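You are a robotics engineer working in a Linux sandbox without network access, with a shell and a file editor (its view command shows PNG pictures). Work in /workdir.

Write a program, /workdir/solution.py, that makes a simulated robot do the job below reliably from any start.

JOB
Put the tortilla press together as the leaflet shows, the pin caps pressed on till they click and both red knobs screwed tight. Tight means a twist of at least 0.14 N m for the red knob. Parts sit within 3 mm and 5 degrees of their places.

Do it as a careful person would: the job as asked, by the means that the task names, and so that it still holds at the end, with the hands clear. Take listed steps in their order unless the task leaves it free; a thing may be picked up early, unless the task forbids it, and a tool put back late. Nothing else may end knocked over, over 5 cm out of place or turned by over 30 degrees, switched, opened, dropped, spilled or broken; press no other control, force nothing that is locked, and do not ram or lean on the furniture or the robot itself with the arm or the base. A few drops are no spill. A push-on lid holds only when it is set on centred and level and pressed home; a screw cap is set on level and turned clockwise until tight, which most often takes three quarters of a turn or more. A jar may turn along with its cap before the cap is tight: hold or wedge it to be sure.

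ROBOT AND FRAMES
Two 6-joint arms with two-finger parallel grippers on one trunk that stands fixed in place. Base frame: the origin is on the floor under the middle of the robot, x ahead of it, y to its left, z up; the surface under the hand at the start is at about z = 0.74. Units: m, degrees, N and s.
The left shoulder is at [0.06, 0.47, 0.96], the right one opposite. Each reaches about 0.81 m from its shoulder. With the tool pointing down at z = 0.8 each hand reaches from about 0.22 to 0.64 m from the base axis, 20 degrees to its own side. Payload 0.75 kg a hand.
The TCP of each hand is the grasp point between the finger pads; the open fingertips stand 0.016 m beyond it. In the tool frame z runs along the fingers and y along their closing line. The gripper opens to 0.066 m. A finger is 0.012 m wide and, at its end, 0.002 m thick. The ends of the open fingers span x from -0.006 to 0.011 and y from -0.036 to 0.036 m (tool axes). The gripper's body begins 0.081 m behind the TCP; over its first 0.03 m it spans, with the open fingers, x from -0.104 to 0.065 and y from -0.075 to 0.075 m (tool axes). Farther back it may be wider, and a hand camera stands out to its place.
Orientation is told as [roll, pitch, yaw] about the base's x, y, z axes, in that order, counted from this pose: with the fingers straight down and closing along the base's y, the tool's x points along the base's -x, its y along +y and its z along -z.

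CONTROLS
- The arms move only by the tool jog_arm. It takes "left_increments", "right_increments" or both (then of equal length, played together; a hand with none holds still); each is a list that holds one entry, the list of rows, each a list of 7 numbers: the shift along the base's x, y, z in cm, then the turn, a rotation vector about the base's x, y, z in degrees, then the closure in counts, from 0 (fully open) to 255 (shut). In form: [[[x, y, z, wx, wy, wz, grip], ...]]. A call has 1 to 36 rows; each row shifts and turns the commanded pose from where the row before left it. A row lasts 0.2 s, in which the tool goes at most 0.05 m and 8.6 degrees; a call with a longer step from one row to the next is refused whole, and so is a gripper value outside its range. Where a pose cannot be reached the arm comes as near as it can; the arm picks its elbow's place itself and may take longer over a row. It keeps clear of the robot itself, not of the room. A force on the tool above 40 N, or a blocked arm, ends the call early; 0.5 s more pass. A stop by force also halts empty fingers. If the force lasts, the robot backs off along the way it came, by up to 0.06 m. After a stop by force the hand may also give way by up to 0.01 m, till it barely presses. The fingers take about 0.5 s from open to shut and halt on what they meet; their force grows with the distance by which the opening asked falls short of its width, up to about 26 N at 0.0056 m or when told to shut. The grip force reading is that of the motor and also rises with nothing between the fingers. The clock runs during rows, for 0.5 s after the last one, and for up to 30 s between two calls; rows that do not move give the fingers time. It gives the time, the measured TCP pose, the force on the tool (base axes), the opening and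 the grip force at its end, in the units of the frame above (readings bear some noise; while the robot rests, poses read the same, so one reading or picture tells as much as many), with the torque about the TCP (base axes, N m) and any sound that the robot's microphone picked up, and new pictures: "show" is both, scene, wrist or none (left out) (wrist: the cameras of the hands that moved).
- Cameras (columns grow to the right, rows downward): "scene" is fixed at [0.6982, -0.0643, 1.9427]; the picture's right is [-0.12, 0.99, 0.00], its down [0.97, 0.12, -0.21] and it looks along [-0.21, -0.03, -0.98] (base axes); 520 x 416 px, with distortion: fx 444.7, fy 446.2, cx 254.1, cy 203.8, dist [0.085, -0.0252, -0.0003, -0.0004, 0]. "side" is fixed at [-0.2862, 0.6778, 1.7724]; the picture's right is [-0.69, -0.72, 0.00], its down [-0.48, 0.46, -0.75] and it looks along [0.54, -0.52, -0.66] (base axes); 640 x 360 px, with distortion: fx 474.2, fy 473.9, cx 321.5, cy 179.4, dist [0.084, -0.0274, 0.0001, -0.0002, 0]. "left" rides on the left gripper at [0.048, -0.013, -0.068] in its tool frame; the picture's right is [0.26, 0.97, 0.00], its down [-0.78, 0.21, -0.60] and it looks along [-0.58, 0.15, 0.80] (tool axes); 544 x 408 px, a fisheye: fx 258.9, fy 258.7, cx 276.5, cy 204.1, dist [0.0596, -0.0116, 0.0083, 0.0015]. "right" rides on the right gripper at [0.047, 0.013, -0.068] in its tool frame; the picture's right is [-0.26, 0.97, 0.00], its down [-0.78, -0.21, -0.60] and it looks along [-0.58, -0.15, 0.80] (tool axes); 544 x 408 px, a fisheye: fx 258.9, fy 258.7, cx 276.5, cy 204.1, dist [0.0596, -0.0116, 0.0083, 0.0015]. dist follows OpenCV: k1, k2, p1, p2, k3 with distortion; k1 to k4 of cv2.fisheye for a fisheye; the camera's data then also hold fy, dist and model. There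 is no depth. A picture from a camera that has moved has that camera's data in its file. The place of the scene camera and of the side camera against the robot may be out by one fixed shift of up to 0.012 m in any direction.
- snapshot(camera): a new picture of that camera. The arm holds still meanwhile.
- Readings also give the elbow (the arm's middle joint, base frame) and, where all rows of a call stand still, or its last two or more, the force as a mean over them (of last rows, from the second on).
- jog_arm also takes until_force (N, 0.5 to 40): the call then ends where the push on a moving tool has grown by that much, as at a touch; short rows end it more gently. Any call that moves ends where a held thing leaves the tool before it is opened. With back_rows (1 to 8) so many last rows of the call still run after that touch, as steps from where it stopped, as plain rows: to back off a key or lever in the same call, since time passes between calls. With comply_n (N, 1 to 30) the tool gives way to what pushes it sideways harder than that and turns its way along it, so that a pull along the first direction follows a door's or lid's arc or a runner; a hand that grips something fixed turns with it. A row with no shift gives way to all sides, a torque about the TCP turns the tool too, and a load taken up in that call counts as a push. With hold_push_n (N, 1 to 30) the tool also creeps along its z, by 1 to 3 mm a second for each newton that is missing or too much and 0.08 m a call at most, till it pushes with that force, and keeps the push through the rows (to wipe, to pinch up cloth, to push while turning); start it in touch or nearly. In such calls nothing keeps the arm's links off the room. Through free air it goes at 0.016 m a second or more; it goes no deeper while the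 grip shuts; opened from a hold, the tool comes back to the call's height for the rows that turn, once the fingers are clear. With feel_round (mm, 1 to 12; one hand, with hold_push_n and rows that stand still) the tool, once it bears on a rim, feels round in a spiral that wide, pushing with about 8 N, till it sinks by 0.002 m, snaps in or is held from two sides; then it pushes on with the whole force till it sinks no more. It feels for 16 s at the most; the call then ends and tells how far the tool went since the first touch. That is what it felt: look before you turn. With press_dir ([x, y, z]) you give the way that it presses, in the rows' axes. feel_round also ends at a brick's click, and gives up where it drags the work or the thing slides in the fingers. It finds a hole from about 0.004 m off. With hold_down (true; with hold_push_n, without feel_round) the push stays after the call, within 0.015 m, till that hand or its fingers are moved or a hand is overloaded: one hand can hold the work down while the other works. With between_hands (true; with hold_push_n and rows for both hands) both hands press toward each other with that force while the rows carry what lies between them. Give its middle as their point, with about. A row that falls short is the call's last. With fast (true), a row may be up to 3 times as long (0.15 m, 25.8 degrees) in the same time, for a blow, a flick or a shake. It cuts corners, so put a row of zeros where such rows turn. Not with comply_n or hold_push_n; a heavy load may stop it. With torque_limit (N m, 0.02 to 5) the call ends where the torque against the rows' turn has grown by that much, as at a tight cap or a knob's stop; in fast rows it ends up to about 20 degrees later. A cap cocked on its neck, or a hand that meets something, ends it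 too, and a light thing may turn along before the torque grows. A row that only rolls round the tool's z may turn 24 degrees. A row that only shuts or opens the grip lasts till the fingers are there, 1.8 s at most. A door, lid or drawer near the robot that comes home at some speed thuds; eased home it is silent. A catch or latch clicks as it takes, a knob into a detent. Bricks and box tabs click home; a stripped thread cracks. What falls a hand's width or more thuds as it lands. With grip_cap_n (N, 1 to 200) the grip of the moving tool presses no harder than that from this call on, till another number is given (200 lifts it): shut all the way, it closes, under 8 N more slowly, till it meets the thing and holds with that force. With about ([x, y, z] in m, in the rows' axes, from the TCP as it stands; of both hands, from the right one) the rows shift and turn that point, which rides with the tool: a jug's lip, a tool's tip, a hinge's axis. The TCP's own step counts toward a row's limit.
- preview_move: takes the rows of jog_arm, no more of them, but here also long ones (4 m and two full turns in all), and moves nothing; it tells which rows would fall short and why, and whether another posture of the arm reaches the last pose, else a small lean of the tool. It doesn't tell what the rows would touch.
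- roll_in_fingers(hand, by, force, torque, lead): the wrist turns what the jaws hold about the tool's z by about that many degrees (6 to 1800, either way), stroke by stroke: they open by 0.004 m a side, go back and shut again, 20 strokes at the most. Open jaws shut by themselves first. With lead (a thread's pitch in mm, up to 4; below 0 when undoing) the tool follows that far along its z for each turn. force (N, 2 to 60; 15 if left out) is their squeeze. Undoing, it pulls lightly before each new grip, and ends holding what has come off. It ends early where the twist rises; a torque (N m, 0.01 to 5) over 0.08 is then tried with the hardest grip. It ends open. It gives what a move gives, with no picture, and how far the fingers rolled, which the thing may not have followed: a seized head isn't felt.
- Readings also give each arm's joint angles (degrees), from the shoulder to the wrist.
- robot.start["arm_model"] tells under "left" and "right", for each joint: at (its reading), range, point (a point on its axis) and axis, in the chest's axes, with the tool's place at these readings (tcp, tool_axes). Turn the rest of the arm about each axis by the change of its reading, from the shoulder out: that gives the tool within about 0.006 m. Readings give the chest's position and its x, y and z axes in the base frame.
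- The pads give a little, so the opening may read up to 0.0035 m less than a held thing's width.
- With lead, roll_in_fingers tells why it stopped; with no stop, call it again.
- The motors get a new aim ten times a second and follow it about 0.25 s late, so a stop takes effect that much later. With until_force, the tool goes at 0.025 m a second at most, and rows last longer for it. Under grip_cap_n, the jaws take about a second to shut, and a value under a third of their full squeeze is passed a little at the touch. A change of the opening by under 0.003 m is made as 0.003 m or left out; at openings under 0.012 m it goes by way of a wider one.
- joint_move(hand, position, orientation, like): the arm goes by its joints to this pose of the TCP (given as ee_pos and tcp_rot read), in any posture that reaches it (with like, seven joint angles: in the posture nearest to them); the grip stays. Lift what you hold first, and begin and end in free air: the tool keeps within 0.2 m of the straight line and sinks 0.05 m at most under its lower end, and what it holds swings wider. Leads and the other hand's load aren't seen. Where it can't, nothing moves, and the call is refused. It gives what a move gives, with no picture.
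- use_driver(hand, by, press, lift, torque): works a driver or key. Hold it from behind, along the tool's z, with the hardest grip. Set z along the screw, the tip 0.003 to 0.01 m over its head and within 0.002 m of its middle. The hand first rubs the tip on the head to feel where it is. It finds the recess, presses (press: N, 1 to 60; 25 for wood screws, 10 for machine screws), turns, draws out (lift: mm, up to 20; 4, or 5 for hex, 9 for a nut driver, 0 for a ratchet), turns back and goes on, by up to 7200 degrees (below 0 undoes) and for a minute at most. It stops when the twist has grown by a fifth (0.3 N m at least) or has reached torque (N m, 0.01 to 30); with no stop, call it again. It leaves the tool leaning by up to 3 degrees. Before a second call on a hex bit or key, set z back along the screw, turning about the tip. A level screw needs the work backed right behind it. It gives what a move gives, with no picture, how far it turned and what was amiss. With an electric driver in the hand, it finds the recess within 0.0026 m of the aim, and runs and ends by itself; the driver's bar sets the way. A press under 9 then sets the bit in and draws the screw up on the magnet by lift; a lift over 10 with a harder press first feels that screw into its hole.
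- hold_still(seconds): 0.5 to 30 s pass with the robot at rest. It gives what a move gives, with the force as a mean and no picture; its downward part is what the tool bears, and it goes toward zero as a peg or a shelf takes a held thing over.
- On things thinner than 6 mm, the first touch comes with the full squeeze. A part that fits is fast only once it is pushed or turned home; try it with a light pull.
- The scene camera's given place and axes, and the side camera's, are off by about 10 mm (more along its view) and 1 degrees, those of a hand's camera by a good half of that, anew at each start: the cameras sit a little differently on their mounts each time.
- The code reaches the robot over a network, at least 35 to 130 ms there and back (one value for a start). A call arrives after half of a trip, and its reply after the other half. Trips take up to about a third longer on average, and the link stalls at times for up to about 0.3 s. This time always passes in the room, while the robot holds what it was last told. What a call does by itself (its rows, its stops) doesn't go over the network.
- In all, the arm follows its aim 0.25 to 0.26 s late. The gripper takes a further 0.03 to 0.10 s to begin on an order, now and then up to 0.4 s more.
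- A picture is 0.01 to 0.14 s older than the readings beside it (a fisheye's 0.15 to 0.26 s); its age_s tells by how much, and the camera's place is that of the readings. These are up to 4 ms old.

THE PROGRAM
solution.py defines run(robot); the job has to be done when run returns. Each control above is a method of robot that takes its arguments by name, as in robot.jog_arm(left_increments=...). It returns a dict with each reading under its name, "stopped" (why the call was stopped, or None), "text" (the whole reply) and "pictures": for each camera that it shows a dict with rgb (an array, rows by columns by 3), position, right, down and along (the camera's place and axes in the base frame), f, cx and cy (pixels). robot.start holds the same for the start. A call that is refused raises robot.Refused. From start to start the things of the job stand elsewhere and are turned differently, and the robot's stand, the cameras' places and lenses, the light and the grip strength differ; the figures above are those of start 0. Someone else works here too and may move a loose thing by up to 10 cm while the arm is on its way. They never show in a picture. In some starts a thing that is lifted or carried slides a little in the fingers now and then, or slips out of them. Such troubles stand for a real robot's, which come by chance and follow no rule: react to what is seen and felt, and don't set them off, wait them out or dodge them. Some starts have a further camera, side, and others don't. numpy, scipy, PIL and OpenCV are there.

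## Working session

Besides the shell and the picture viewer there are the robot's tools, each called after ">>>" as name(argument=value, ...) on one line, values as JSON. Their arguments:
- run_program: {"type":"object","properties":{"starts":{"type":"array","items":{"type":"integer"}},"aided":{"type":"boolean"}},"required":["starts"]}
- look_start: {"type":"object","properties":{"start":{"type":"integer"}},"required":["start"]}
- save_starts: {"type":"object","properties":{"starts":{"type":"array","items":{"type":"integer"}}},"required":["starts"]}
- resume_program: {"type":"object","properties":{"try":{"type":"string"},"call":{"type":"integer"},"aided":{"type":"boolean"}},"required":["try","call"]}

Start 0 reads:
time: 0.0
left_ee_pos: [0.3513, 0.0063, 0.9582]
left_tcp_rot: [0.9, 0.7, -0.3]
left_force: [-1.2, 0.6, 1.0]
left_wrist_torque: [-0.02, 0.01, 0.01]
left_opening: 0.0661
left_gripper_force: 0.0
left_joint angles: [57.9, 44.5, 0.0, 40.5, 0.1, 96.1, 57.5]
left_elbow: [0.194, 0.256, 1.132]
right_ee_pos: [0.3492, -0.2707, 0.9917]
right_tcp_rot: [-0.4, 0.6, 0.2]
right_force: [0.3, 0.1, 0.1]
right_wrist_torque: [0.0, -0.01, -0.01]
right_opening: 0.0661
right_gripper_force: 0.0
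right_joint angles: [34.5, 0.4, 0.0, 102.8, 0.1, 77.6, 34.3]
right_elbow: [0.1111, -0.4351, 1.26]
chest position: [0.0, 0.0, 0.96]
chest axes: [[1.0, 0.0004, 0.0], [-0.0004, 1.0, 0.0], [0.0, 0.0, 1.0]]
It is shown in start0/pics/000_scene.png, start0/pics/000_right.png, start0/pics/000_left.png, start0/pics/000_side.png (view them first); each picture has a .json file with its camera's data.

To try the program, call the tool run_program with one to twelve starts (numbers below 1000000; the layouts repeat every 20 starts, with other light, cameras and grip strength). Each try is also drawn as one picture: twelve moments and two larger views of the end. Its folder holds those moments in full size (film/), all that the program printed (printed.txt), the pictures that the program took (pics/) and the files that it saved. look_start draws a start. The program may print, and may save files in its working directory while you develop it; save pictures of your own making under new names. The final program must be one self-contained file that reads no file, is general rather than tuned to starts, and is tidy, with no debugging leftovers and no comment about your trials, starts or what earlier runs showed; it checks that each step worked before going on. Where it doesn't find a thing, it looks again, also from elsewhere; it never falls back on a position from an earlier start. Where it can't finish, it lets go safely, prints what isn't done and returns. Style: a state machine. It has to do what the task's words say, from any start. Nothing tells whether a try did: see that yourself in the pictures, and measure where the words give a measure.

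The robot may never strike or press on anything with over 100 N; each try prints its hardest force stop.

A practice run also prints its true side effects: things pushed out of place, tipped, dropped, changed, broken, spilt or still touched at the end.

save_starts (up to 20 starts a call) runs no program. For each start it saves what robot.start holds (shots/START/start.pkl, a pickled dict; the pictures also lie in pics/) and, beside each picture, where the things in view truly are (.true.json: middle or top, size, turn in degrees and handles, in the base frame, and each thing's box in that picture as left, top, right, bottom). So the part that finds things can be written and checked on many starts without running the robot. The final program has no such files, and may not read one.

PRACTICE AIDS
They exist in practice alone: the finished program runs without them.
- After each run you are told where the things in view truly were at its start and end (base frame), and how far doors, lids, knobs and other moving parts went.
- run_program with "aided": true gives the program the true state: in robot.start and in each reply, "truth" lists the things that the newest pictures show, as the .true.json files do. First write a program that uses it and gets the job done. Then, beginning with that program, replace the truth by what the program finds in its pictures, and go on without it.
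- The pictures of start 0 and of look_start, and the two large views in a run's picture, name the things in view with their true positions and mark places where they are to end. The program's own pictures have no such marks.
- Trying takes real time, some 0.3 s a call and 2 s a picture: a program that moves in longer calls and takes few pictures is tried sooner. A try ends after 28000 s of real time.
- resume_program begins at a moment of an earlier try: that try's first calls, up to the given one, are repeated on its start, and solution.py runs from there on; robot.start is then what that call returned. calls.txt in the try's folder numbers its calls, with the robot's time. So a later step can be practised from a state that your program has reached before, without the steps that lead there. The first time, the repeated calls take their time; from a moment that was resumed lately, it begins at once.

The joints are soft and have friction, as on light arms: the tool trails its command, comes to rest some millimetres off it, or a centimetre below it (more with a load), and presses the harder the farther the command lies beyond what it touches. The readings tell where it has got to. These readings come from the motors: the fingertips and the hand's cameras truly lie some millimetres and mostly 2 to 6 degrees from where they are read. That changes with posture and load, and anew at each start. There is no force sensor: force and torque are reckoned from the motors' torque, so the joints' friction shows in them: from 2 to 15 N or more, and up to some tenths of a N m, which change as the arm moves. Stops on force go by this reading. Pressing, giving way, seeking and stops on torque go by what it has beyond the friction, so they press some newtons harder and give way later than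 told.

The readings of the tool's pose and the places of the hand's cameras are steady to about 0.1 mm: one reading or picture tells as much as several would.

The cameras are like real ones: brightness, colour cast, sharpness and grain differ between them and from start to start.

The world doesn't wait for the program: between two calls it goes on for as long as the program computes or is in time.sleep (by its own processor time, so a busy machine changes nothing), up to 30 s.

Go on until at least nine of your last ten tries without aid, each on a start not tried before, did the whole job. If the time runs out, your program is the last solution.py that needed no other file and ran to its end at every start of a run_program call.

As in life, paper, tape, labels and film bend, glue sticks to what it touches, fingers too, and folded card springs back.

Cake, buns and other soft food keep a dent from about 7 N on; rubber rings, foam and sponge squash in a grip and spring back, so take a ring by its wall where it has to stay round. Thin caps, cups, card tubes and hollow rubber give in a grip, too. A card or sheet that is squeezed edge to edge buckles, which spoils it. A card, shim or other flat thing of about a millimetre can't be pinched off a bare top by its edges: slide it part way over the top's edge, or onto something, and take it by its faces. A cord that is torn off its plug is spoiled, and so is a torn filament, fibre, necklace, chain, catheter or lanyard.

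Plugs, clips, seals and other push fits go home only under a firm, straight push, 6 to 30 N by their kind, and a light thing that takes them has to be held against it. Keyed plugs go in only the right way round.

```bash
cd /workdir; ls -laR . | head -60; nproc; free -g; python3 -c "import cv2, scipy, numpy; print(cv2.__version__, scipy.__version__, numpy.__version__)"; pip list 2>/dev/null
```

```text
.:
total 16
drwxr-xr-x  4 agent agent 4096 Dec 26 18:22 .
drwxr-xr-x 22 root  root  4096 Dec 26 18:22 ..
drwxr-xr-x  2 agent agent 4096 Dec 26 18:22 pics
drwxr-xr-x  3 agent agent 4096 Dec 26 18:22 start0

./pics:
total 8
drwxr-xr-x 2 agent agent 4096 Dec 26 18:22 .
drwxr-xr-x 4 agent agent 4096 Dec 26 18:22 ..

./start0:
total 12
drwxr-xr-x 3 agent agent 4096 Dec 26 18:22 .
drwxr-xr-x 4 agent agent 4096 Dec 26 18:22 ..
drwxr-xr-x 2 agent agent 4096 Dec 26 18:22 pics

./start0/pics:
total 1136
drwxr-xr-x 2 agent agent   4096 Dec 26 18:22 .
drwxr-xr-x 3 agent agent   4096 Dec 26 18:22 ..
-rw-r--r-- 1 agent agent    274 Jan  1  1970 000_left.json
-rw-r--r-- 1 agent agent 271218 Jan  1  1970 000_left.png
-rw-r--r-- 1 agent agent    274 Jan  1  1970 000_right.json
-rw-r--r-- 1 agent agent 258300 Jan  1  1970 000_right.png
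-rw-r--r-- 1 agent agent    276 Jan  1  1970 000_scene.json
-rw-r--r-- 1 agent agent 309012 Jan  1  1970 000_scene.png
-rw-r--r-- 1 agent agent    275 Jan  1  1970 000_side.json
-rw-r--r-- 1 agent agent 288847 Jan  1  1970 000_side.png
2
               total        used        free      shared  buff/cache   available
Mem:               3           0           3           0           0           3
Swap:              0           0           0
4.12.0 1.16.1 2.3.5
```

View /workdir/start0/pics/000_scene.png

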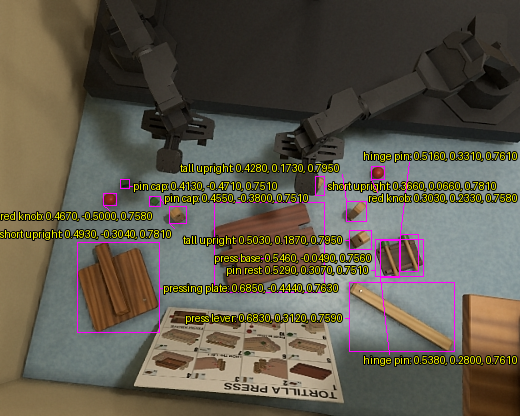

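View /workdir/start0/pics/000_right.png

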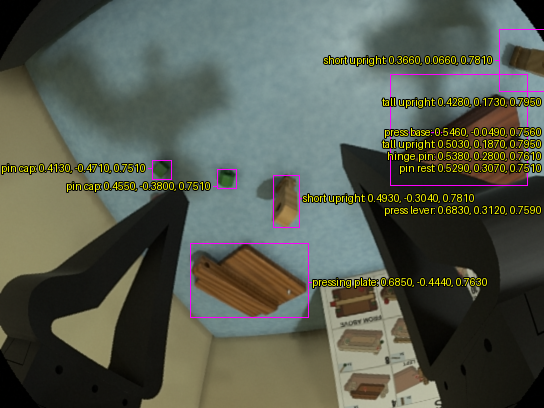

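View /workdir/start0/pics/000_left.png

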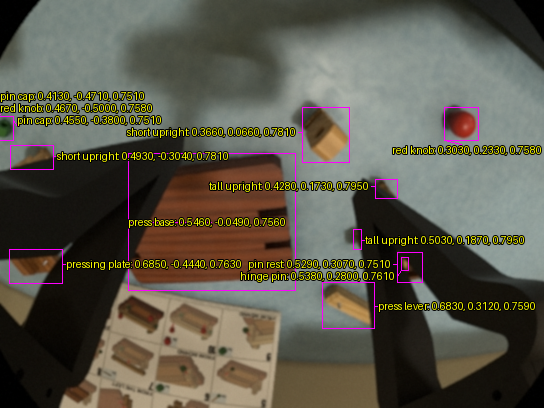

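View /workdir/start0/pics/000_side.png

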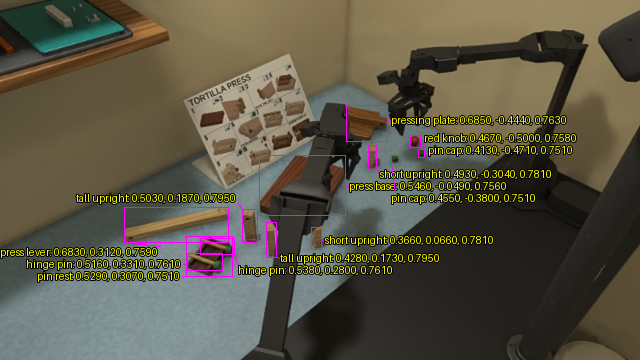

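>>> save_starts(starts=[0,1,2,3,4,5,6,7,8,9,10,11,12,13,14,15,16,17,18,19])

```text
shots/0: start.pkl, pics/000_scene.true.json, pics/000_right.true.json, pics/000_left.true.json, pics/000_side.true.json
shots/1: start.pkl, pics/000_scene.true.json, pics/000_right.true.json, pics/000_left.true.json, pics/000_side.true.json
shots/2: start.pkl, pics/000_scene.true.json, pics/000_right.true.json, pics/000_left.true.json, pics/000_side.true.json
shots/3: start.pkl, pics/000_scene.true.json, pics/000_right.true.json, pics/000_left.true.json, pics/000_side.true.json
shots/4: start.pkl, pics/000_scene.true.json, pics/000_right.true.json, pics/000_left.true.json, pics/000_side.true.json
shots/5: start.pkl, pics/000_scene.true.json, pics/000_right.true.json, pics/000_left.true.json, pics/000_side.true.json
shots/6: start.pkl, pics/000_scene.true.json, pics/000_right.true.json, pics/000_left.true.json, pics/000_side.true.json
shots/7: start.pkl, pics/000_scene.true.json, pics/000_right.true.json, pics/000_left.true.json, pics/000_side.true.json
shots/8: start.pkl, pics/000_scene.true.json, pics/000_right.true.json, pics/000_left.true.json, pics/000_side.true.json
shots/9: start.pkl, pics/000_scene.true.json, pics/000_right.true.json, pics/000_left.true.json, pics/000_side.true.json
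shots/10: start.pkl, pics/000_scene.true.json, pics/000_right.true.json, pics/000_left.true.json, pics/000_side.true.json
shots/11: start.pkl, pics/000_scene.true.json, pics/000_right.true.json, pics/000_left.true.json, pics/000_side.true.json
shots/12: start.pkl, pics/000_scene.true.json, pics/000_right.true.json, pics/000_left.true.json, pics/000_side.true.json
shots/13: start.pkl, pics/000_scene.true.json, pics/000_right.true.json, pics/000_left.true.json, pics/000_side.true.json
shots/14: start.pkl, pics/000_scene.true.json, pics/000_right.true.json, pics/000_left.true.json, pics/000_side.true.json
shots/15: start.pkl, pics/000_scene.true.json, pics/000_right.true.json, pics/000_left.true.json, pics/000_side.true.json
shots/16: start.pkl, pics/000_scene.true.json, pics/000_right.true.json, pics/000_left.true.json, pics/000_side.true.json
shots/17: start.pkl, pics/000_scene.true.json, pics/000_right.true.json, pics/000_left.true.json, pics/000_side.true.json
shots/18: start.pkl, pics/000_scene.true.json, pics/000_right.true.json, pics/000_left.true.json, pics/000_side.true.json
shots/19: start.pkl, pics/000_scene.true.json, pics/000_right.true.json, pics/000_left.true.json, pics/000_side.true.json
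```

```bash
cd /workdir; cat start0/pics/*.json; echo; ls -R . | head -80
```

```text
{"position": [0.3044, -0.0088, 1.0263], "right": [-0.2519, 0.9676, 0.0168], "down": [0.7835, 0.1938, 0.5903], "along": [0.5679, 0.1619, -0.807], "f": 258.9, "cx": 276.5, "cy": 204.1, "fy": 258.7, "dist": [0.0596, -0.0116, 0.0083, 0.0015], "model": "fisheye", "age_s": 0.208}{"position": [0.302, -0.2579, 1.0601], "right": [0.252, 0.9677, -0.0105], "down": [0.783, -0.1974, 0.5898], "along": [0.5687, -0.1568, -0.8075], "f": 258.9, "cx": 276.5, "cy": 204.1, "fy": 258.7, "dist": [0.0596, -0.0116, 0.0083, 0.0015], "model": "fisheye", "age_s": 0.248}{"position": [0.6982, -0.0643, 1.9427], "right": [-0.124, 0.9923, 0.0], "down": [0.9692, 0.1211, -0.2146], "along": [-0.213, -0.0266, -0.9767], "f": 444.7, "cx": 254.1, "cy": 203.8, "fy": 446.2, "dist": [0.085, -0.0252, -0.0003, -0.0004, 0], "model": "radial", "age_s": 0.074}{"position": [-0.2862, 0.6778, 1.7724], "right": [-0.694, -0.72, 0.0], "down": [-0.4786, 0.4614, -0.7471], "along": [0.5378, -0.5185, -0.6648], "f": 474.2, "cx": 321.5, "cy": 179.4, "fy": 473.9, "dist": [0.084, -0.0274, 0.0001, -0.0002, 0], "model": "radial", "age_s": 0.085}
.:
pics
shots
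start0

./pics:

./shots:
0
1
10
11
12
13
14
15
16
17
18
19
2
3
4
5
6
7
8
9

./shots/0:
pics
start.pkl

./shots/0/pics:
000_left.json
000_left.png
000_left.true.json
000_right.json
000_right.png
000_right.true.json
000_scene.json
000_scene.png
000_scene.true.json
000_side.json
000_side.png
000_side.true.json

./shots/1:
pics
start.pkl

./shots/1/pics:
000_left.json
000_left.png
000_left.true.json
000_right.json
000_right.png
000_right.true.json
000_scene.json
000_scene.png
000_scene.true.json
000_side.json
000_side.png
000_side.true.json

./shots/10:
pics
start.pkl

./shots/10/pics:
000_left.json
000_left.png
000_left.true.json
000_right.json
000_right.png
000_right.true.json
000_scene.json
000_scene.png
000_scene.true.json
000_side.json
```

```bash
cd /workdir; cat shots/0/pics/000_scene.true.json; echo; python3 -c "
import pickle
s=pickle.load(open('shots/0/start.pkl','rb'))
for k,v in s.items():
    if k=='pictures':
        for c,p in v.items(): print(c,{a:(b if a!='rgb' else b.shape) for a,b in p.items()})
    else: print(k,':',v)
"
```

```text
{"time_s": 0.0, "things": [{"name": "press base", "centre": [0.546, -0.049, 0.756], "size": [0.26, 0.18, 0.032], "yaw": -67.0, "tilt": 0, "foot_top_z": [0.74, 0.772], "box": [214, 202, 324, 292]}, {"name": "short upright", "centre": [0.366, 0.066, 0.781], "size": [0.03, 0.02, 0.082], "yaw": -24.0, "tilt": 0, "foot_top_z": [0.74, 0.822], "box": [315, 176, 324, 195]}, {"name": "tall upright", "centre": [0.503, 0.187, 0.795], "size": [0.03, 0.02, 0.11], "yaw": 39.0, "tilt": 0, "foot_top_z": [0.74, 0.85], "box": [349, 230, 371, 249]}, {"name": "short upright", "centre": [0.493, -0.304, 0.781], "size": [0.03, 0.02, 0.082], "yaw": 132.0, "tilt": 0, "foot_top_z": [0.74, 0.822], "box": [169, 206, 186, 223]}, {"name": "tall upright",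 "centre": [0.428, 0.173, 0.795], "size": [0.03, 0.02, 0.11], "yaw": 144.0, "tilt": 0, "foot_top_z": [0.74, 0.85], "box": [346, 201, 366, 221]}, {"name": "pressing plate", "centre": [0.685, -0.444, 0.763], "size": [0.21, 0.17, 0.046], "yaw": -151.0, "tilt": 0, "foot_top_z": [0.74, 0.786], "box": [77, 242, 159, 332]}, {"name": "press lever", "centre": [0.683, 0.312, 0.759], "size": [0.281, 0.03, 0.038], "yaw": -115.0, "tilt": 0, "foot_top_z": [0.74, 0.778], "box": [349, 282, 454, 351]}, {"name": "hinge pin", "centre": [0.516, 0.331, 0.761], "size": [0.022, 0.022, 0.099], "yaw": -67.0, "tilt": 90, "foot_top_z": [0.75, 0.772], "box": [400, 234, 418, 271]}, {"name": "hinge pin", "centre": [0.538, 0.28, 0.761], "size": [0.022, 0.022, 0.099], "yaw": -67.0, "tilt": 90, "foot_top_z": [0.75, 0.772], "box": [380, 240, 399, 277]}, {"name": "red knob", "centre": [0.467, -0.5, 0.758], "size": [0.034, 0.034, 0.036], "yaw": 153.0, "tilt": 0, "foot_top_z": [0.74, 0.776], "box": [103, 193, 116, 205]}, {"name": "red knob", "centre": [0.303, 0.233, 0.758], "size": [0.034, 0.034, 0.036], "yaw": 66.0, "tilt": 0, "foot_top_z": [0.74, 0.776], "box": [371, 166, 384, 179]}, {"name": "pin cap", "centre": [0.455, -0.38, 0.751], "size": [0.022, 0.022, 0.018], "yaw": -124.0, "tilt": 90, "foot_top_z": [0.74, 0.762], "box": [149, 196, 160, 206]}, {"name": "pin cap", "centre": [0.413, -0.471, 0.751], "size": [0.022, 0.022, 0.018], "yaw": -64.0, "tilt": 90, "foot_top_z": [0.74, 0.762], "box": [120, 179, 129, 188]}, {"name": "pin rest", "centre": [0.529, 0.307, 0.751], "size": [0.11, 0.075, 0.022], "yaw": -67.0, "tilt": 0, "foot_top_z": [0.74, 0.762], "box": [375, 239, 423, 276]}]}
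stopped : None
text : time: 0.0
left_ee_pos: [0.3513, 0.0063, 0.9582]
left_tcp_rot: [0.9, 0.7, -0.3]
left_force: [-1.2, 0.6, 1.0]
left_wrist_torque: [-0.02, 0.01, 0.01]
left_opening: 0.0661
left_gripper_force: 0.0
left_joint angles: [57.9, 44.5, 0.0, 40.5, 0.1, 96.1, 57.5]
left_elbow: [0.194, 0.256, 1.132]
right_ee_pos: [0.3492, -0.2707, 0.9917]
right_tcp_rot: [-0.4, 0.6, 0.2]
right_force: [0.3, 0.1, 0.1]
right_wrist_torque: [0.0, -0.01, -0.01]
right_opening: 0.0661
right_gripper_force: 0.0
right_joint angles: [34.5, 0.4, 0.0, 102.8, 0.1, 77.6, 34.3]
right_elbow: [0.1111, -0.4351, 1.26]
chest position: [0.0, 0.0, 0.96]
chest axes: [[1.0, 0.0004, 0.0], [-0.0004, 1.0, 0.0], [0.0, 0.0, 1.0]]
time : 0.0
left_ee_pos : [0.3513, 0.0063, 0.9582]
left_tcp_rot : [0.9, 0.7, -0.3]
left_force : [-1.2, 0.6, 1.0]
left_wrist_torque : [-0.02, 0.01, 0.01]
left_opening : 0.0661
left_gripper_force : 0.0
left_joint angles : [57.9, 44.5, 0.0, 40.5, 0.1, 96.1, 57.5]
left_elbow : [0.194, 0.256, 1.132]
right_ee_pos : [0.3492, -0.2707, 0.9917]
right_tcp_rot : [-0.4, 0.6, 0.2]
right_force : [0.3, 0.1, 0.1]
right_wrist_torque : [0.0, -0.01, -0.01]
right_opening : 0.0661
right_gripper_force : 0.0
right_joint angles : [34.5, 0.4, 0.0, 102.8, 0.1, 77.6, 34.3]
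right_elbow : [0.1111, -0.4351, 1.26]
chest position : [0.0, 0.0, 0.96]
chest axes : [[1.0, 0.0004, 0.0], [-0.0004, 1.0, 0.0], [0.0, 0.0, 1.0]]
scene {'position': array([ 0.6982, -0.0643,  1.9427]), 'right': array([-0.124 ,  0.9923,  0.    ]), 'down': array([ 0.9692,  0.1211, -0.2146]), 'along': array([-0.213 , -0.0266, -0.9767]), 'f': 444.7, 'cx': 254.1, 'cy': 203.8, 'fy': 446.2, 'dist': array([ 0.085 , -0.0252, -0.0003, -0.0004,  0.    ]), 'model': 'radial', 'age_s': 0.074, 'rgb': (416, 520, 3)}
right {'position': array([ 0.302 , -0.2579,  1.0601]), 'right': array([ 0.252 ,  0.9677, -0.0105]), 'down': array([ 0.783 , -0.1974,  0.5898]), 'along': array([ 0.5687, -0.1568, -0.8075]), 'f': 258.9, 'cx': 276.5, 'cy': 204.1, 'fy': 258.7, 'dist': array([ 0.0596, -0.0116,  0.0083,  0.0015]), 'model': 'fisheye', 'age_s': 0.248, 'rgb': (408, 544, 3)}
left {'position': array([ 0.3044, -0.0088,  1.0263]), 'right': array([-0.2519,  0.9676,  0.0168]), 'down': array([0.7835, 0.1938, 0.5903]), 'along': array([ 0.5679,  0.1619, -0.807 ]), 'f': 258.9, 'cx': 276.5, 'cy': 204.1, 'fy': 258.7, 'dist': array([ 0.0596, -0.0116,  0.0083,  0.0015]), 'model': 'fisheye', 'age_s': 0.208, 'rgb': (408, 544, 3)}
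side {'position': array([-0.2862,  0.6778,  1.7724]), 'right': array([-0.694, -0.72 ,  0.   ]), 'down': array([-0.4786,  0.4614, -0.7471]), 'along': array([ 0.5378, -0.5185, -0.6648]), 'f': 474.2, 'cx': 321.5, 'cy': 179.4, 'fy': 473.9, 'dist': array([ 0.084 , -0.0274,  0.0001, -0.0002,  0.    ]), 'model': 'radial', 'age_s': 0.085, 'rgb': (360, 640, 3)}
arm_model : {'left': {'at': [57.86, 44.54, 0.0, 40.5, 0.11, 96.1, 57.53], 'range': [[-175.0, 175.0], [-104.0, 70.0], [0.0, 0.0], [2.0, 178.0], [-175.0, 175.0], [-105.0, 126.0], [-175.0, 175.0]], 'point': [[0.06, 0.47, -0.0481], [0.06, 0.47, 0.0], [0.06, 0.47, 0.0], [0.1945, 0.2559, 0.1721], [0.3005, 0.0872, 0.1894], [0.3535, 0.0028, 0.198], [0.3522, 0.0045, 0.0933]], 'axis': [[0.0, 0.0, -1.0], [0.8468, 0.532, 0.0], [0.0, 0.0, 0.0], [0.8468, 0.532, 0.0], [-0.53, 0.8436, -0.0865], [0.8468, 0.5318, -0.0018], [0.0121, -0.0159, 0.9998]], 'slides': [False, False, False, False, False, False, False], 'tcp': [0.3512, 0.006, -0.0017], 'tool_axes': [[-0.9999, 0.0051, 0.0114], [0.0053, 0.9999, 0.0158], [-0.0113, 0.0159, -0.9998]]}, 'right': {'at': [34.52, 0.35, 0.0, 102.76, 0.06, 77.63, 34.27], 'range': [[-175.0, 175.0], [-104.0, 70.0], [0.0, 0.0], [2.0, 178.0], [-175.0, 175.0], [-105.0, 126.0], [-175.0, 175.0]], 'point': [[0.06, -0.47, -0.048], [0.06, -0.47, 0.0], [0.06, -0.47, 0.0], [0.1106, -0.4352, 0.2996], [0.2711, -0.3248, 0.2543], [0.3513, -0.2696, 0.2316], [0.3501, -0.2703, 0.1268]], 'axis': [[0.0, 0.0, 1.0], [-0.5667, 0.8239, 0.0], [0.0, 0.0, 0.0], [-0.5667, 0.8239, 0.0], [0.8024, 0.552, -0.2269], [-0.5665, 0.824, 0.0011], [-0.0113, -0.0065, -0.9999]], 'slides': [False, False, False, False, False, False, False], 'tcp': [0.3491, -0.2709, 0.0318], 'tool_axes': [[-0.9999, -0.0033, 0.0105], [-0.0033, 1.0, -0.0064], [-0.0105, -0.0064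, -0.9999]]}}
```

```bash
cd /workdir; mkdir -p v; python3 -c "
import cv2,numpy as np
for g in range(2):
    ims=[cv2.imread(f'shots/{i}/pics/000_scene.png') for i in range(g*10,g*10+10)]
    print([i.shape for i in ims])
ims=[cv2.resize(cv2.imread(f'shots/{i}/pics/000_scene.png'),(520,416)) for i in range(20)]
for g in range(2):
  a=ims[g*10:g*10+10]+[ims[0]*0]*2
  cv2.imwrite(f'v/m{g}.png',np.vstack([np.hstack(a[r*4:r*4+4]) for r in range(3)]))
"
```

```text
[(416, 520, 3), (416, 520, 3), (416, 520, 3), (416, 520, 3), (416, 520, 3), (416, 520, 3), (416, 520, 3), (416, 520, 3), (416, 520, 3), (416, 520, 3)]
[(416, 520, 3), (416, 520, 3), (416, 520, 3), (416, 520, 3), (416, 520, 3), (416, 520, 3), (416, 520, 3), (416, 520, 3), (416, 520, 3), (416, 520, 3)]
```

View /workdir/v/m0.png

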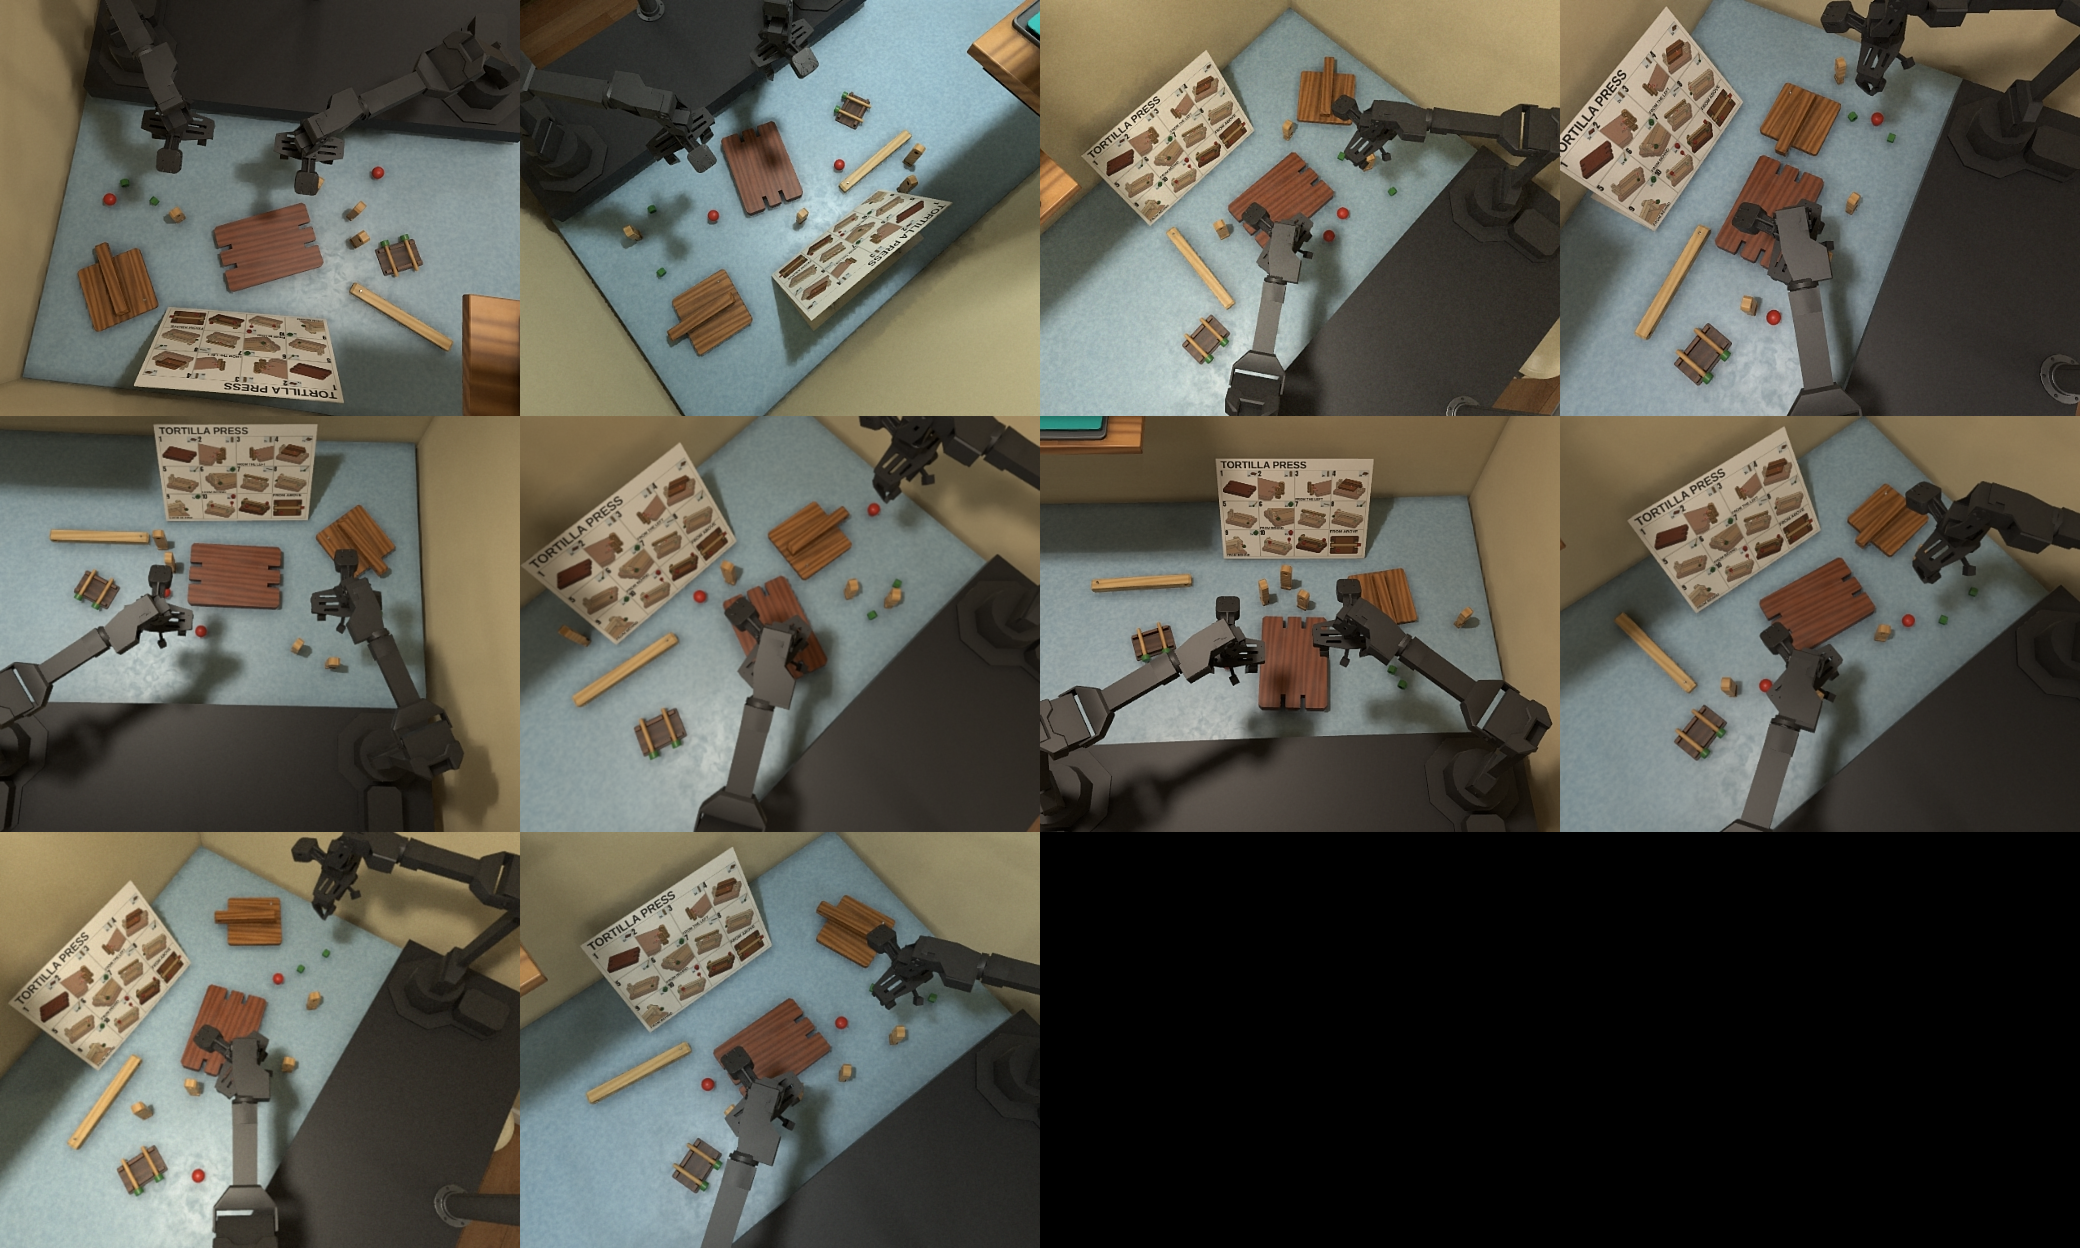

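View /workdir/v/m1.png

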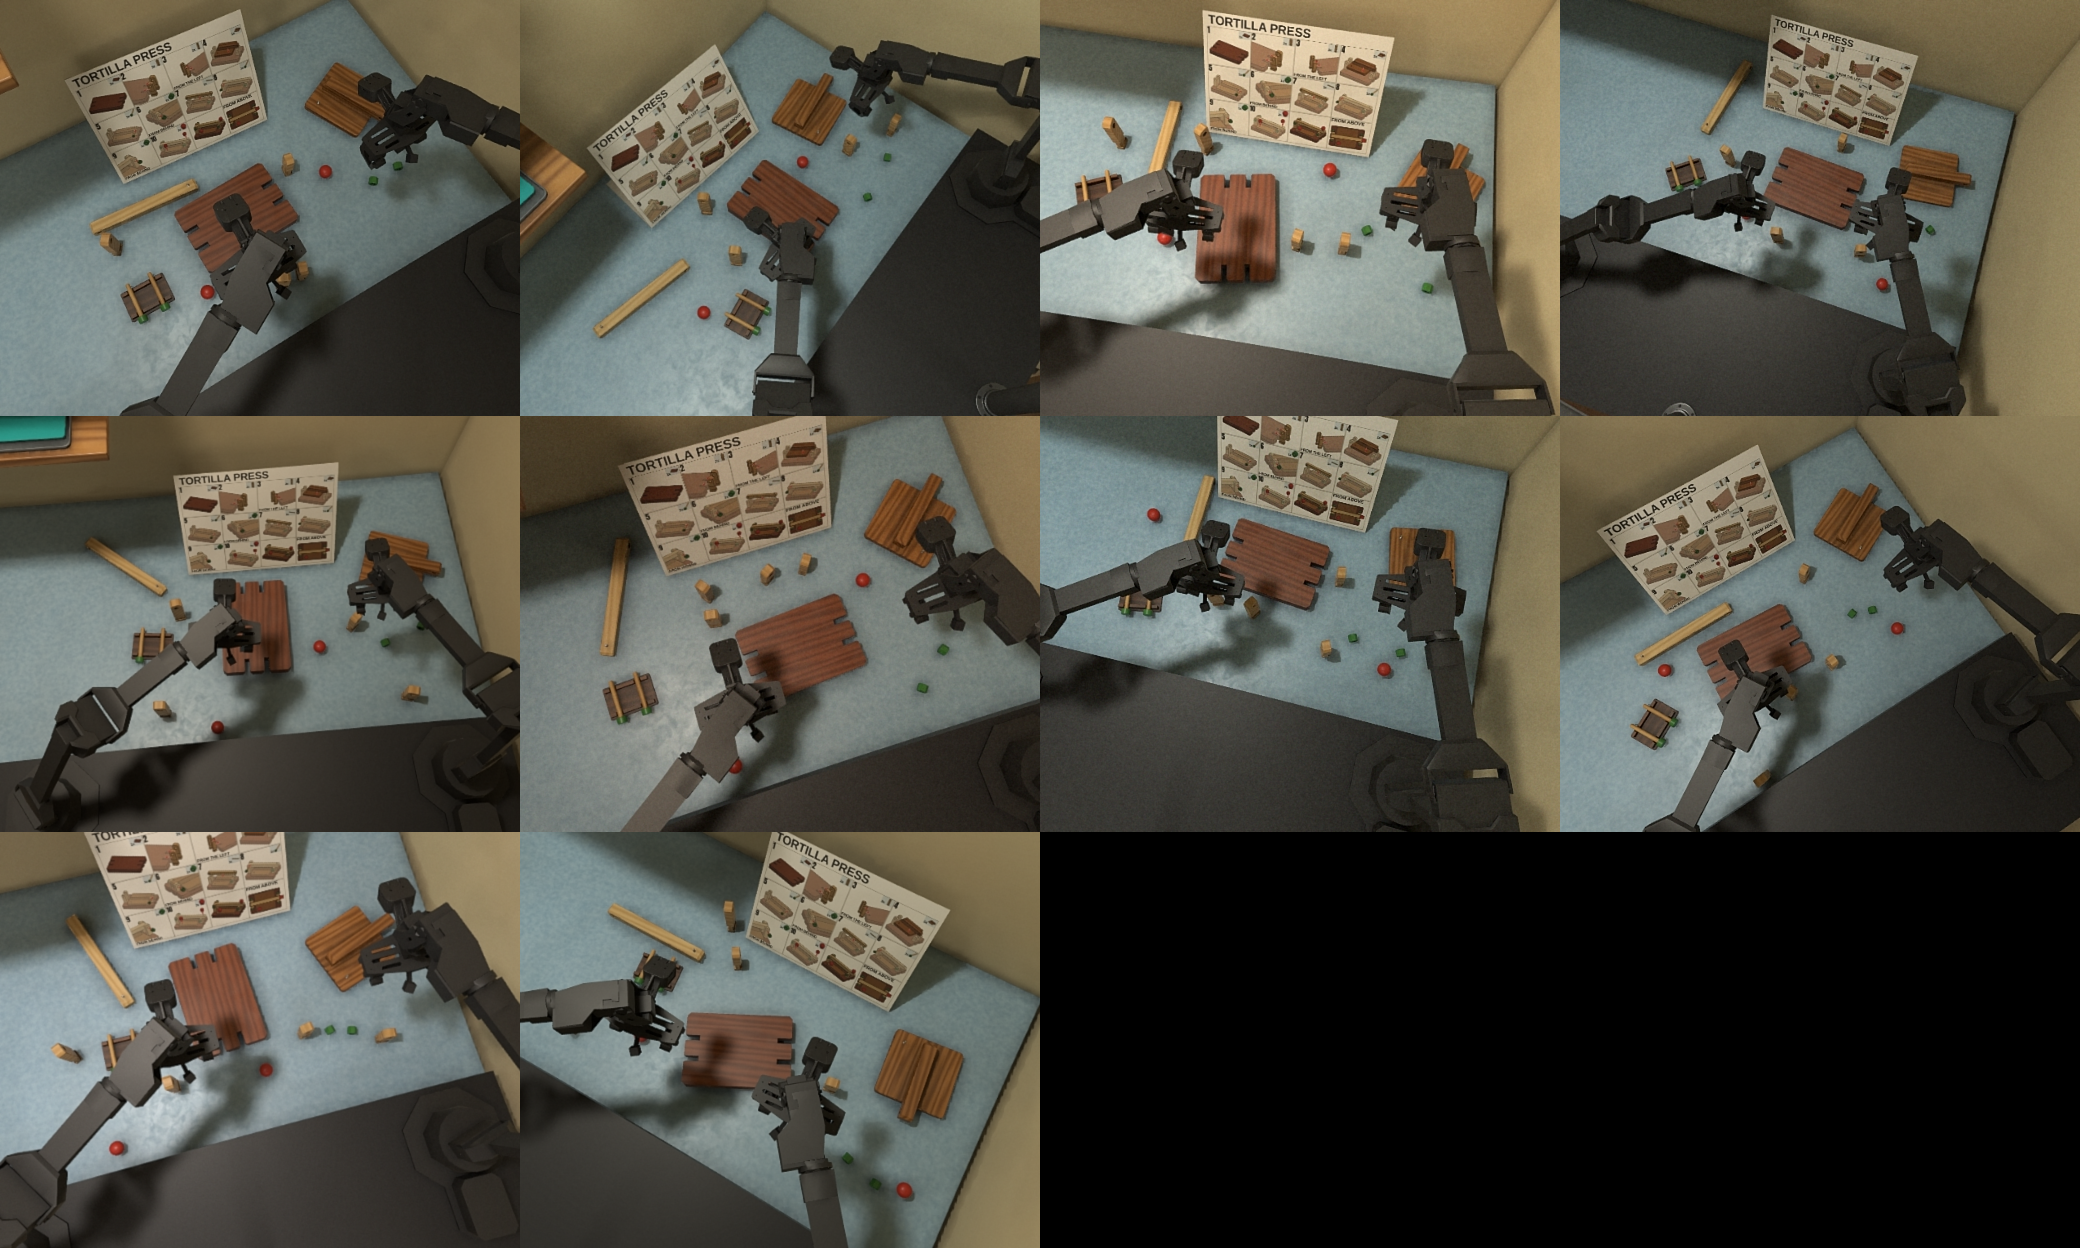

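>>> look_start(start=1)

```text
time: 0.0
left_ee_pos: [0.3386, 0.098, 1.0447]
left_tcp_rot: [0.8, 0.6, -0.3]
left_force: [0.8, -0.2, 0.7]
left_wrist_torque: [-0.02, 0.0, 0.02]
left_opening: 0.066
left_gripper_force: 0.0
left_joint angles: [53.1, 22.4, 0.0, 61.9, 0.0, 96.7, 52.8]
left_elbow: [0.162, 0.334, 1.2149]
right_ee_pos: [0.3609, -0.21, 1.0315]
right_tcp_rot: [-0.6, 0.6, 0.2]
right_force: [0.1, -0.1, -0.3]
right_wrist_torque: [0.02, 0.01, 0.0]
right_opening: 0.066
right_gripper_force: 0.0
right_joint angles: [40.9, 8.1, 0.0, 85.3, 0.0, 87.6, 40.6]
right_elbow: [0.136, -0.4041, 1.2489]
chest position: [0.0, 0.0, 0.9601]
chest axes: [[1.0, 0.0, 0.0], [0.0, 1.0, 0.0], [0.0, 0.0, 1.0]]
pictures: runs/002_start1/pics/000_scene.png, runs/002_start1/pics/000_right.png, runs/002_start1/pics/000_left.png, runs/002_start1/pics/000_side.png
```

```bash
cd /workdir; python3 -c "
import json,pickle
for i in range(20):
    T={}
    s=pickle.load(open(f'shots/{i}/start.pkl','rb'))
    al=[]
    for c in ['scene','left','right','side']:
        try: t=json.load(open(f'shots/{i}/pics/000_{c}.true.json'))['things']
        except: continue
        for o in t:
            k=(o['name'],tuple(o['centre']))
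            T[k]=o
    print(i,len(T),list(s['pictures'].keys()),s['pictures']['scene']['position'])
    print('   ',' | '.join(f\"{o['name'].split()[0][:2]+o['name'].split()[1][:2]} {o['centre'][0]:.2f},{o['centre'][1]:.2f},{o['yaw']:.0f}\" for k,o in sorted(T.items())))
import collections
S=collections.Counter()
for i in range(20):
  for o in json.load(open(f'shots/{i}/pics/000_scene.true.json'))['things']: S[(o['name'],tuple(o['size']),o['tilt'],tuple(o['foot_top_z']),tuple(sorted(o.keys()-{'name','size','tilt','foot_top_z','centre','yaw','box'})))]+=1
for k,v in sorted(S.items()): print(k,v)
"
```

```text
0 14 ['scene', 'right', 'left', 'side'] [ 0.6982 -0.0643  1.9427]
    hipi 0.52,0.33,-67 | hipi 0.54,0.28,-67 | pica 0.41,-0.47,-64 | pica 0.46,-0.38,-124 | pire 0.53,0.31,-67 | prba 0.55,-0.05,-67 | prle 0.68,0.31,-115 | prpl 0.69,-0.44,-151 | rekn 0.30,0.23,66 | rekn 0.47,-0.50,153 | shup 0.37,0.07,-24 | shup 0.49,-0.30,132 | taup 0.43,0.17,144 | taup 0.50,0.19,39
1 14 ['scene', 'right', 'left', 'side'] [ 0.7679 -0.288   1.8492]
    hipi 0.43,0.33,-68 | hipi 0.45,0.28,-68 | pica 0.30,-0.39,-100 | pica 0.47,-0.47,-88 | pire 0.44,0.30,-68 | prba 0.41,-0.05,161 | prle 0.62,0.23,-90 | prpl 0.65,-0.44,-98 | rekn 0.44,-0.26,159 | rekn 0.56,0.14,-27 | shup 0.34,-0.47,-8 | shup 0.61,-0.06,-88 | taup 0.69,0.31,-166 | taup 0.74,0.23,-20
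2 14 ['scene', 'right', 'left', 'side'] [0.123  0.2074 2.2219]
    hipi 0.39,0.27,-90 | hipi 0.39,0.33,-90 | pica 0.28,-0.36,-105 | pica 0.47,-0.34,-73 | pire 0.39,0.30,-90 | prba 0.50,-0.12,-95 | prle 0.54,0.17,-8 | prpl 0.64,-0.48,-53 | rekn 0.33,-0.13,174 | rekn 0.35,-0.21,-20 | shup 0.39,-0.37,65 | shup 0.63,-0.29,-81 | taup 0.28,0.18,66 | taup 0.56,0.06,-110
3 14 ['scene', 'right', 'left', 'side'] [0.2511 0.1871 1.7657]
    hipi 0.48,0.23,-104 | hipi 0.49,0.28,-104 | pica 0.29,-0.42,-90 | pica 0.41,-0.44,-124 | pire 0.49,0.26,-104 | prba 0.49,-0.10,-90 | prle 0.63,0.14,-91 | prpl 0.54,-0.36,89 | rekn 0.34,-0.45,56 | rekn 0.38,0.12,40 | shup 0.31,-0.20,-100 | shup 0.49,-0.54,-46 | taup 0.32,-0.04,-180 | taup 0.43,0.13,103
4 14 ['scene', 'right', 'left', 'side'] [ 0.0724 -0.1196  2.3067]
    hipi 0.49,0.28,-116 | hipi 0.51,0.33,-116 | pica 0.41,-0.43,-59 | pica 0.45,-0.50,-103 | pire 0.50,0.30,-116 | prba 0.55,-0.09,-91 | prle 0.66,0.30,-90 | prpl 0.65,-0.45,-142 | rekn 0.38,0.00,31 | rekn 0.50,0.11,-133 | shup 0.30,-0.37,88 | shup 0.34,-0.27,-36 | taup 0.57,0.09,179 | taup 0.64,0.12,-88
5 14 ['scene', 'right', 'left', 'side'] [0.2533 0.0962 1.8236]
    hipi 0.44,0.26,-109 | hipi 0.46,0.31,-109 | pica 0.29,-0.30,-108 | pica 0.30,-0.41,-73 | pire 0.45,0.29,-109 | prba 0.43,-0.08,161 | prle 0.62,0.24,-99 | prpl 0.55,-0.36,-98 | rekn 0.49,-0.52,-41 | rekn 0.64,-0.01,63 | shup 0.28,-0.36,-51 | shup 0.37,-0.30,-34 | taup 0.62,-0.10,-159 | taup 0.76,0.28,13
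6 14 ['scene', 'right', 'left', 'side'] [-0.1098 -0.028   2.1727]
    hipi 0.46,0.34,-73 | hipi 0.48,0.29,-73 | pica 0.33,-0.36,-122 | pica 0.37,-0.34,-119 | pire 0.47,0.32,-73 | prba 0.40,-0.07,-3 | prle 0.65,0.36,92 | prpl 0.57,-0.33,-172 | rekn 0.40,0.11,-9 | rekn 0.42,-0.33,-176 | shup 0.51,-0.54,127 | shup 0.57,-0.10,-122 | taup 0.59,0.01,19 | taup 0.64,-0.06,76
7 14 ['scene', 'right', 'left', 'side'] [0.2262 0.1453 1.8203]
    hipi 0.45,0.34,-75 | hipi 0.46,0.28,-75 | pica 0.29,-0.35,-62 | pica 0.30,-0.47,-60 | pire 0.46,0.31,-75 | prba 0.53,-0.11,-98 | prle 0.69,0.29,-171 | prpl 0.61,-0.42,97 | rekn 0.35,-0.28,-93 | rekn 0.44,0.12,4 | shup 0.36,-0.19,44 | shup 0.46,-0.42,-49 | taup 0.34,0.03,174 | taup 0.49,0.19,140
8 14 ['scene', 'right', 'left', 'side'] [0.2173 0.2273 1.8916]
    hipi 0.46,0.30,-115 | hipi 0.48,0.35,-115 | pica 0.37,-0.49,-95 | pica 0.41,-0.40,-95 | pire 0.47,0.33,-115 | prba 0.49,-0.10,-75 | prle 0.66,0.23,91 | prpl 0.64,-0.46,33 | rekn 0.34,0.26,-112 | rekn 0.45,-0.33,39 | shup 0.29,-0.10,-160 | shup 0.32,-0.31,-140 | taup 0.47,0.09,-153 | taup 0.55,0.21,-118
9 14 ['scene', 'right', 'left', 'side'] [0.2434 0.1282 1.9263]
    hipi 0.36,0.30,-70 | hipi 0.38,0.24,-70 | pica 0.34,-0.49,-61 | pica 0.46,-0.38,-57 | pire 0.37,0.27,-70 | prba 0.49,-0.05,-91 | prle 0.65,0.26,-98 | prpl 0.64,-0.45,20 | rekn 0.43,-0.25,57 | rekn 0.52,0.14,-111 | shup 0.32,-0.33,143 | shup 0.32,-0.16,137 | taup 0.35,-0.03,138 | taup 0.41,0.13,-83
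10 14 ['scene', 'right', 'left', 'side'] [0.1684 0.1403 1.876 ]
    hipi 0.42,0.25,-91 | hipi 0.43,0.30,-91 | pica 0.40,-0.36,-130 | pica 0.40,-0.44,-113 | pire 0.43,0.27,-91 | prba 0.49,-0.01,-88 | prle 0.63,0.18,-94 | prpl 0.62,-0.45,-154 | rekn 0.36,0.15,-179 | rekn 0.48,-0.27,-164 | shup 0.29,-0.07,161 | shup 0.54,-0.19,170 | taup 0.29,-0.02,-113 | taup 0.57,0.29,146
11 14 ['scene', 'right', 'left', 'side'] [0.1292 0.3623 2.171 ]
    hipi 0.37,0.20,-81 | hipi 0.38,0.15,-81 | pica 0.31,-0.28,-126 | pica 0.34,-0.42,-65 | pire 0.38,0.17,-81 | prba 0.47,-0.11,2 | prle 0.61,0.30,78 | prpl 0.61,-0.43,-82 | rekn 0.46,0.24,-95 | rekn 0.52,-0.26,-22 | shup 0.37,-0.51,-86 | shup 0.44,-0.37,-1 | taup 0.48,0.08,31 | taup 0.64,0.02,32
12 14 ['scene', 'right', 'left', 'side'] [ 0.0801 -0.2363  1.8604]
    hipi 0.46,0.34,-66 | hipi 0.49,0.28,-66 | pica 0.37,-0.49,-103 | pica 0.48,-0.34,-60 | pire 0.48,0.31,-66 | prba 0.44,-0.04,10 | prle 0.61,0.19,180 | prpl 0.63,-0.51,-24 | rekn 0.39,0.12,68 | rekn 0.62,-0.23,-106 | shup 0.42,-0.18,-11 | shup 0.43,-0.29,179 | taup 0.62,0.30,-180 | taup 0.64,0.08,-27
13 14 ['scene', 'right', 'left', 'side'] [ 0.02   -0.2886  2.1801]
    hipi 0.40,0.29,-51 | hipi 0.44,0.25,-51 | pica 0.35,-0.43,-52 | pica 0.48,-0.48,-125 | pire 0.42,0.27,-51 | prba 0.50,-0.11,-93 | prle 0.70,0.25,171 | prpl 0.65,-0.45,-83 | rekn 0.28,-0.39,158 | rekn 0.36,0.05,21 | shup 0.35,-0.30,109 | shup 0.66,-0.15,-6 | taup 0.32,-0.06,-78 | taup 0.50,0.16,-104
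14 14 ['scene', 'right', 'left', 'side'] [-0.0524 -0.0057  2.1894]
    hipi 0.46,0.23,-96 | hipi 0.46,0.28,-96 | pica 0.41,-0.38,-75 | pica 0.45,-0.48,-124 | pire 0.46,0.25,-96 | prba 0.49,-0.03,-2 | prle 0.71,0.32,-130 | prpl 0.64,-0.46,-111 | rekn 0.22,0.09,-85 | rekn 0.41,-0.20,-56 | shup 0.26,-0.41,73 | shup 0.47,-0.30,-49 | taup 0.27,0.23,87 | taup 0.54,0.17,96
15 14 ['scene', 'right', 'left', 'side'] [0.3272 0.0247 1.8993]
    hipi 0.45,0.33,-87 | hipi 0.45,0.27,-87 | pica 0.27,-0.34,-127 | pica 0.34,-0.42,-51 | pire 0.45,0.30,-87 | prba 0.44,-0.10,94 | prle 0.69,0.27,158 | prpl 0.67,-0.47,-47 | rekn 0.24,0.12,96 | rekn 0.55,-0.29,166 | shup 0.63,-0.17,-34 | shup 0.63,-0.08,-59 | taup 0.56,0.07,-100 | taup 0.63,0.07,-143
16 15 ['scene', 'right', 'left', 'side'] [ 0.1351 -0.2287  1.8717]Traceback (most recent call last):
  File "<string>", line 14, in <module>
    print('   ',' | '.join(f"{o['name'].split()[0][:2]+o['name'].split()[1][:2]} {o['centre'][0]:.2f},{o['centre'][1]:.2f},{o['yaw']:.0f}" for k,o in sorted(T.items())))
                ~~~~~~~~~~^^^^^^^^^^^^^^^^^^^^^^^^^^^^^^^^^^^^^^^^^^^^^^^^^^^^^^^^^^^^^^^^^^^^^^^^^^^^^^^^^^^^^^^^^^^^^^^^^^^^^^^^^^^^^^^^^^^^^^^^^^^^^^^^^^^^^^^^^^^^^^
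  File "<string>", line 14, in <genexpr>
    print('   ',' | '.join(f"{o['name'].split()[0][:2]+o['name'].split()[1][:2]} {o['centre'][0]:.2f},{o['centre'][1]:.2f},{o['yaw']:.0f}" for k,o in sorted(T.items())))
                                                       ~~~~~~~~~~~~~~~~~^^^
IndexError: list index out of range
```

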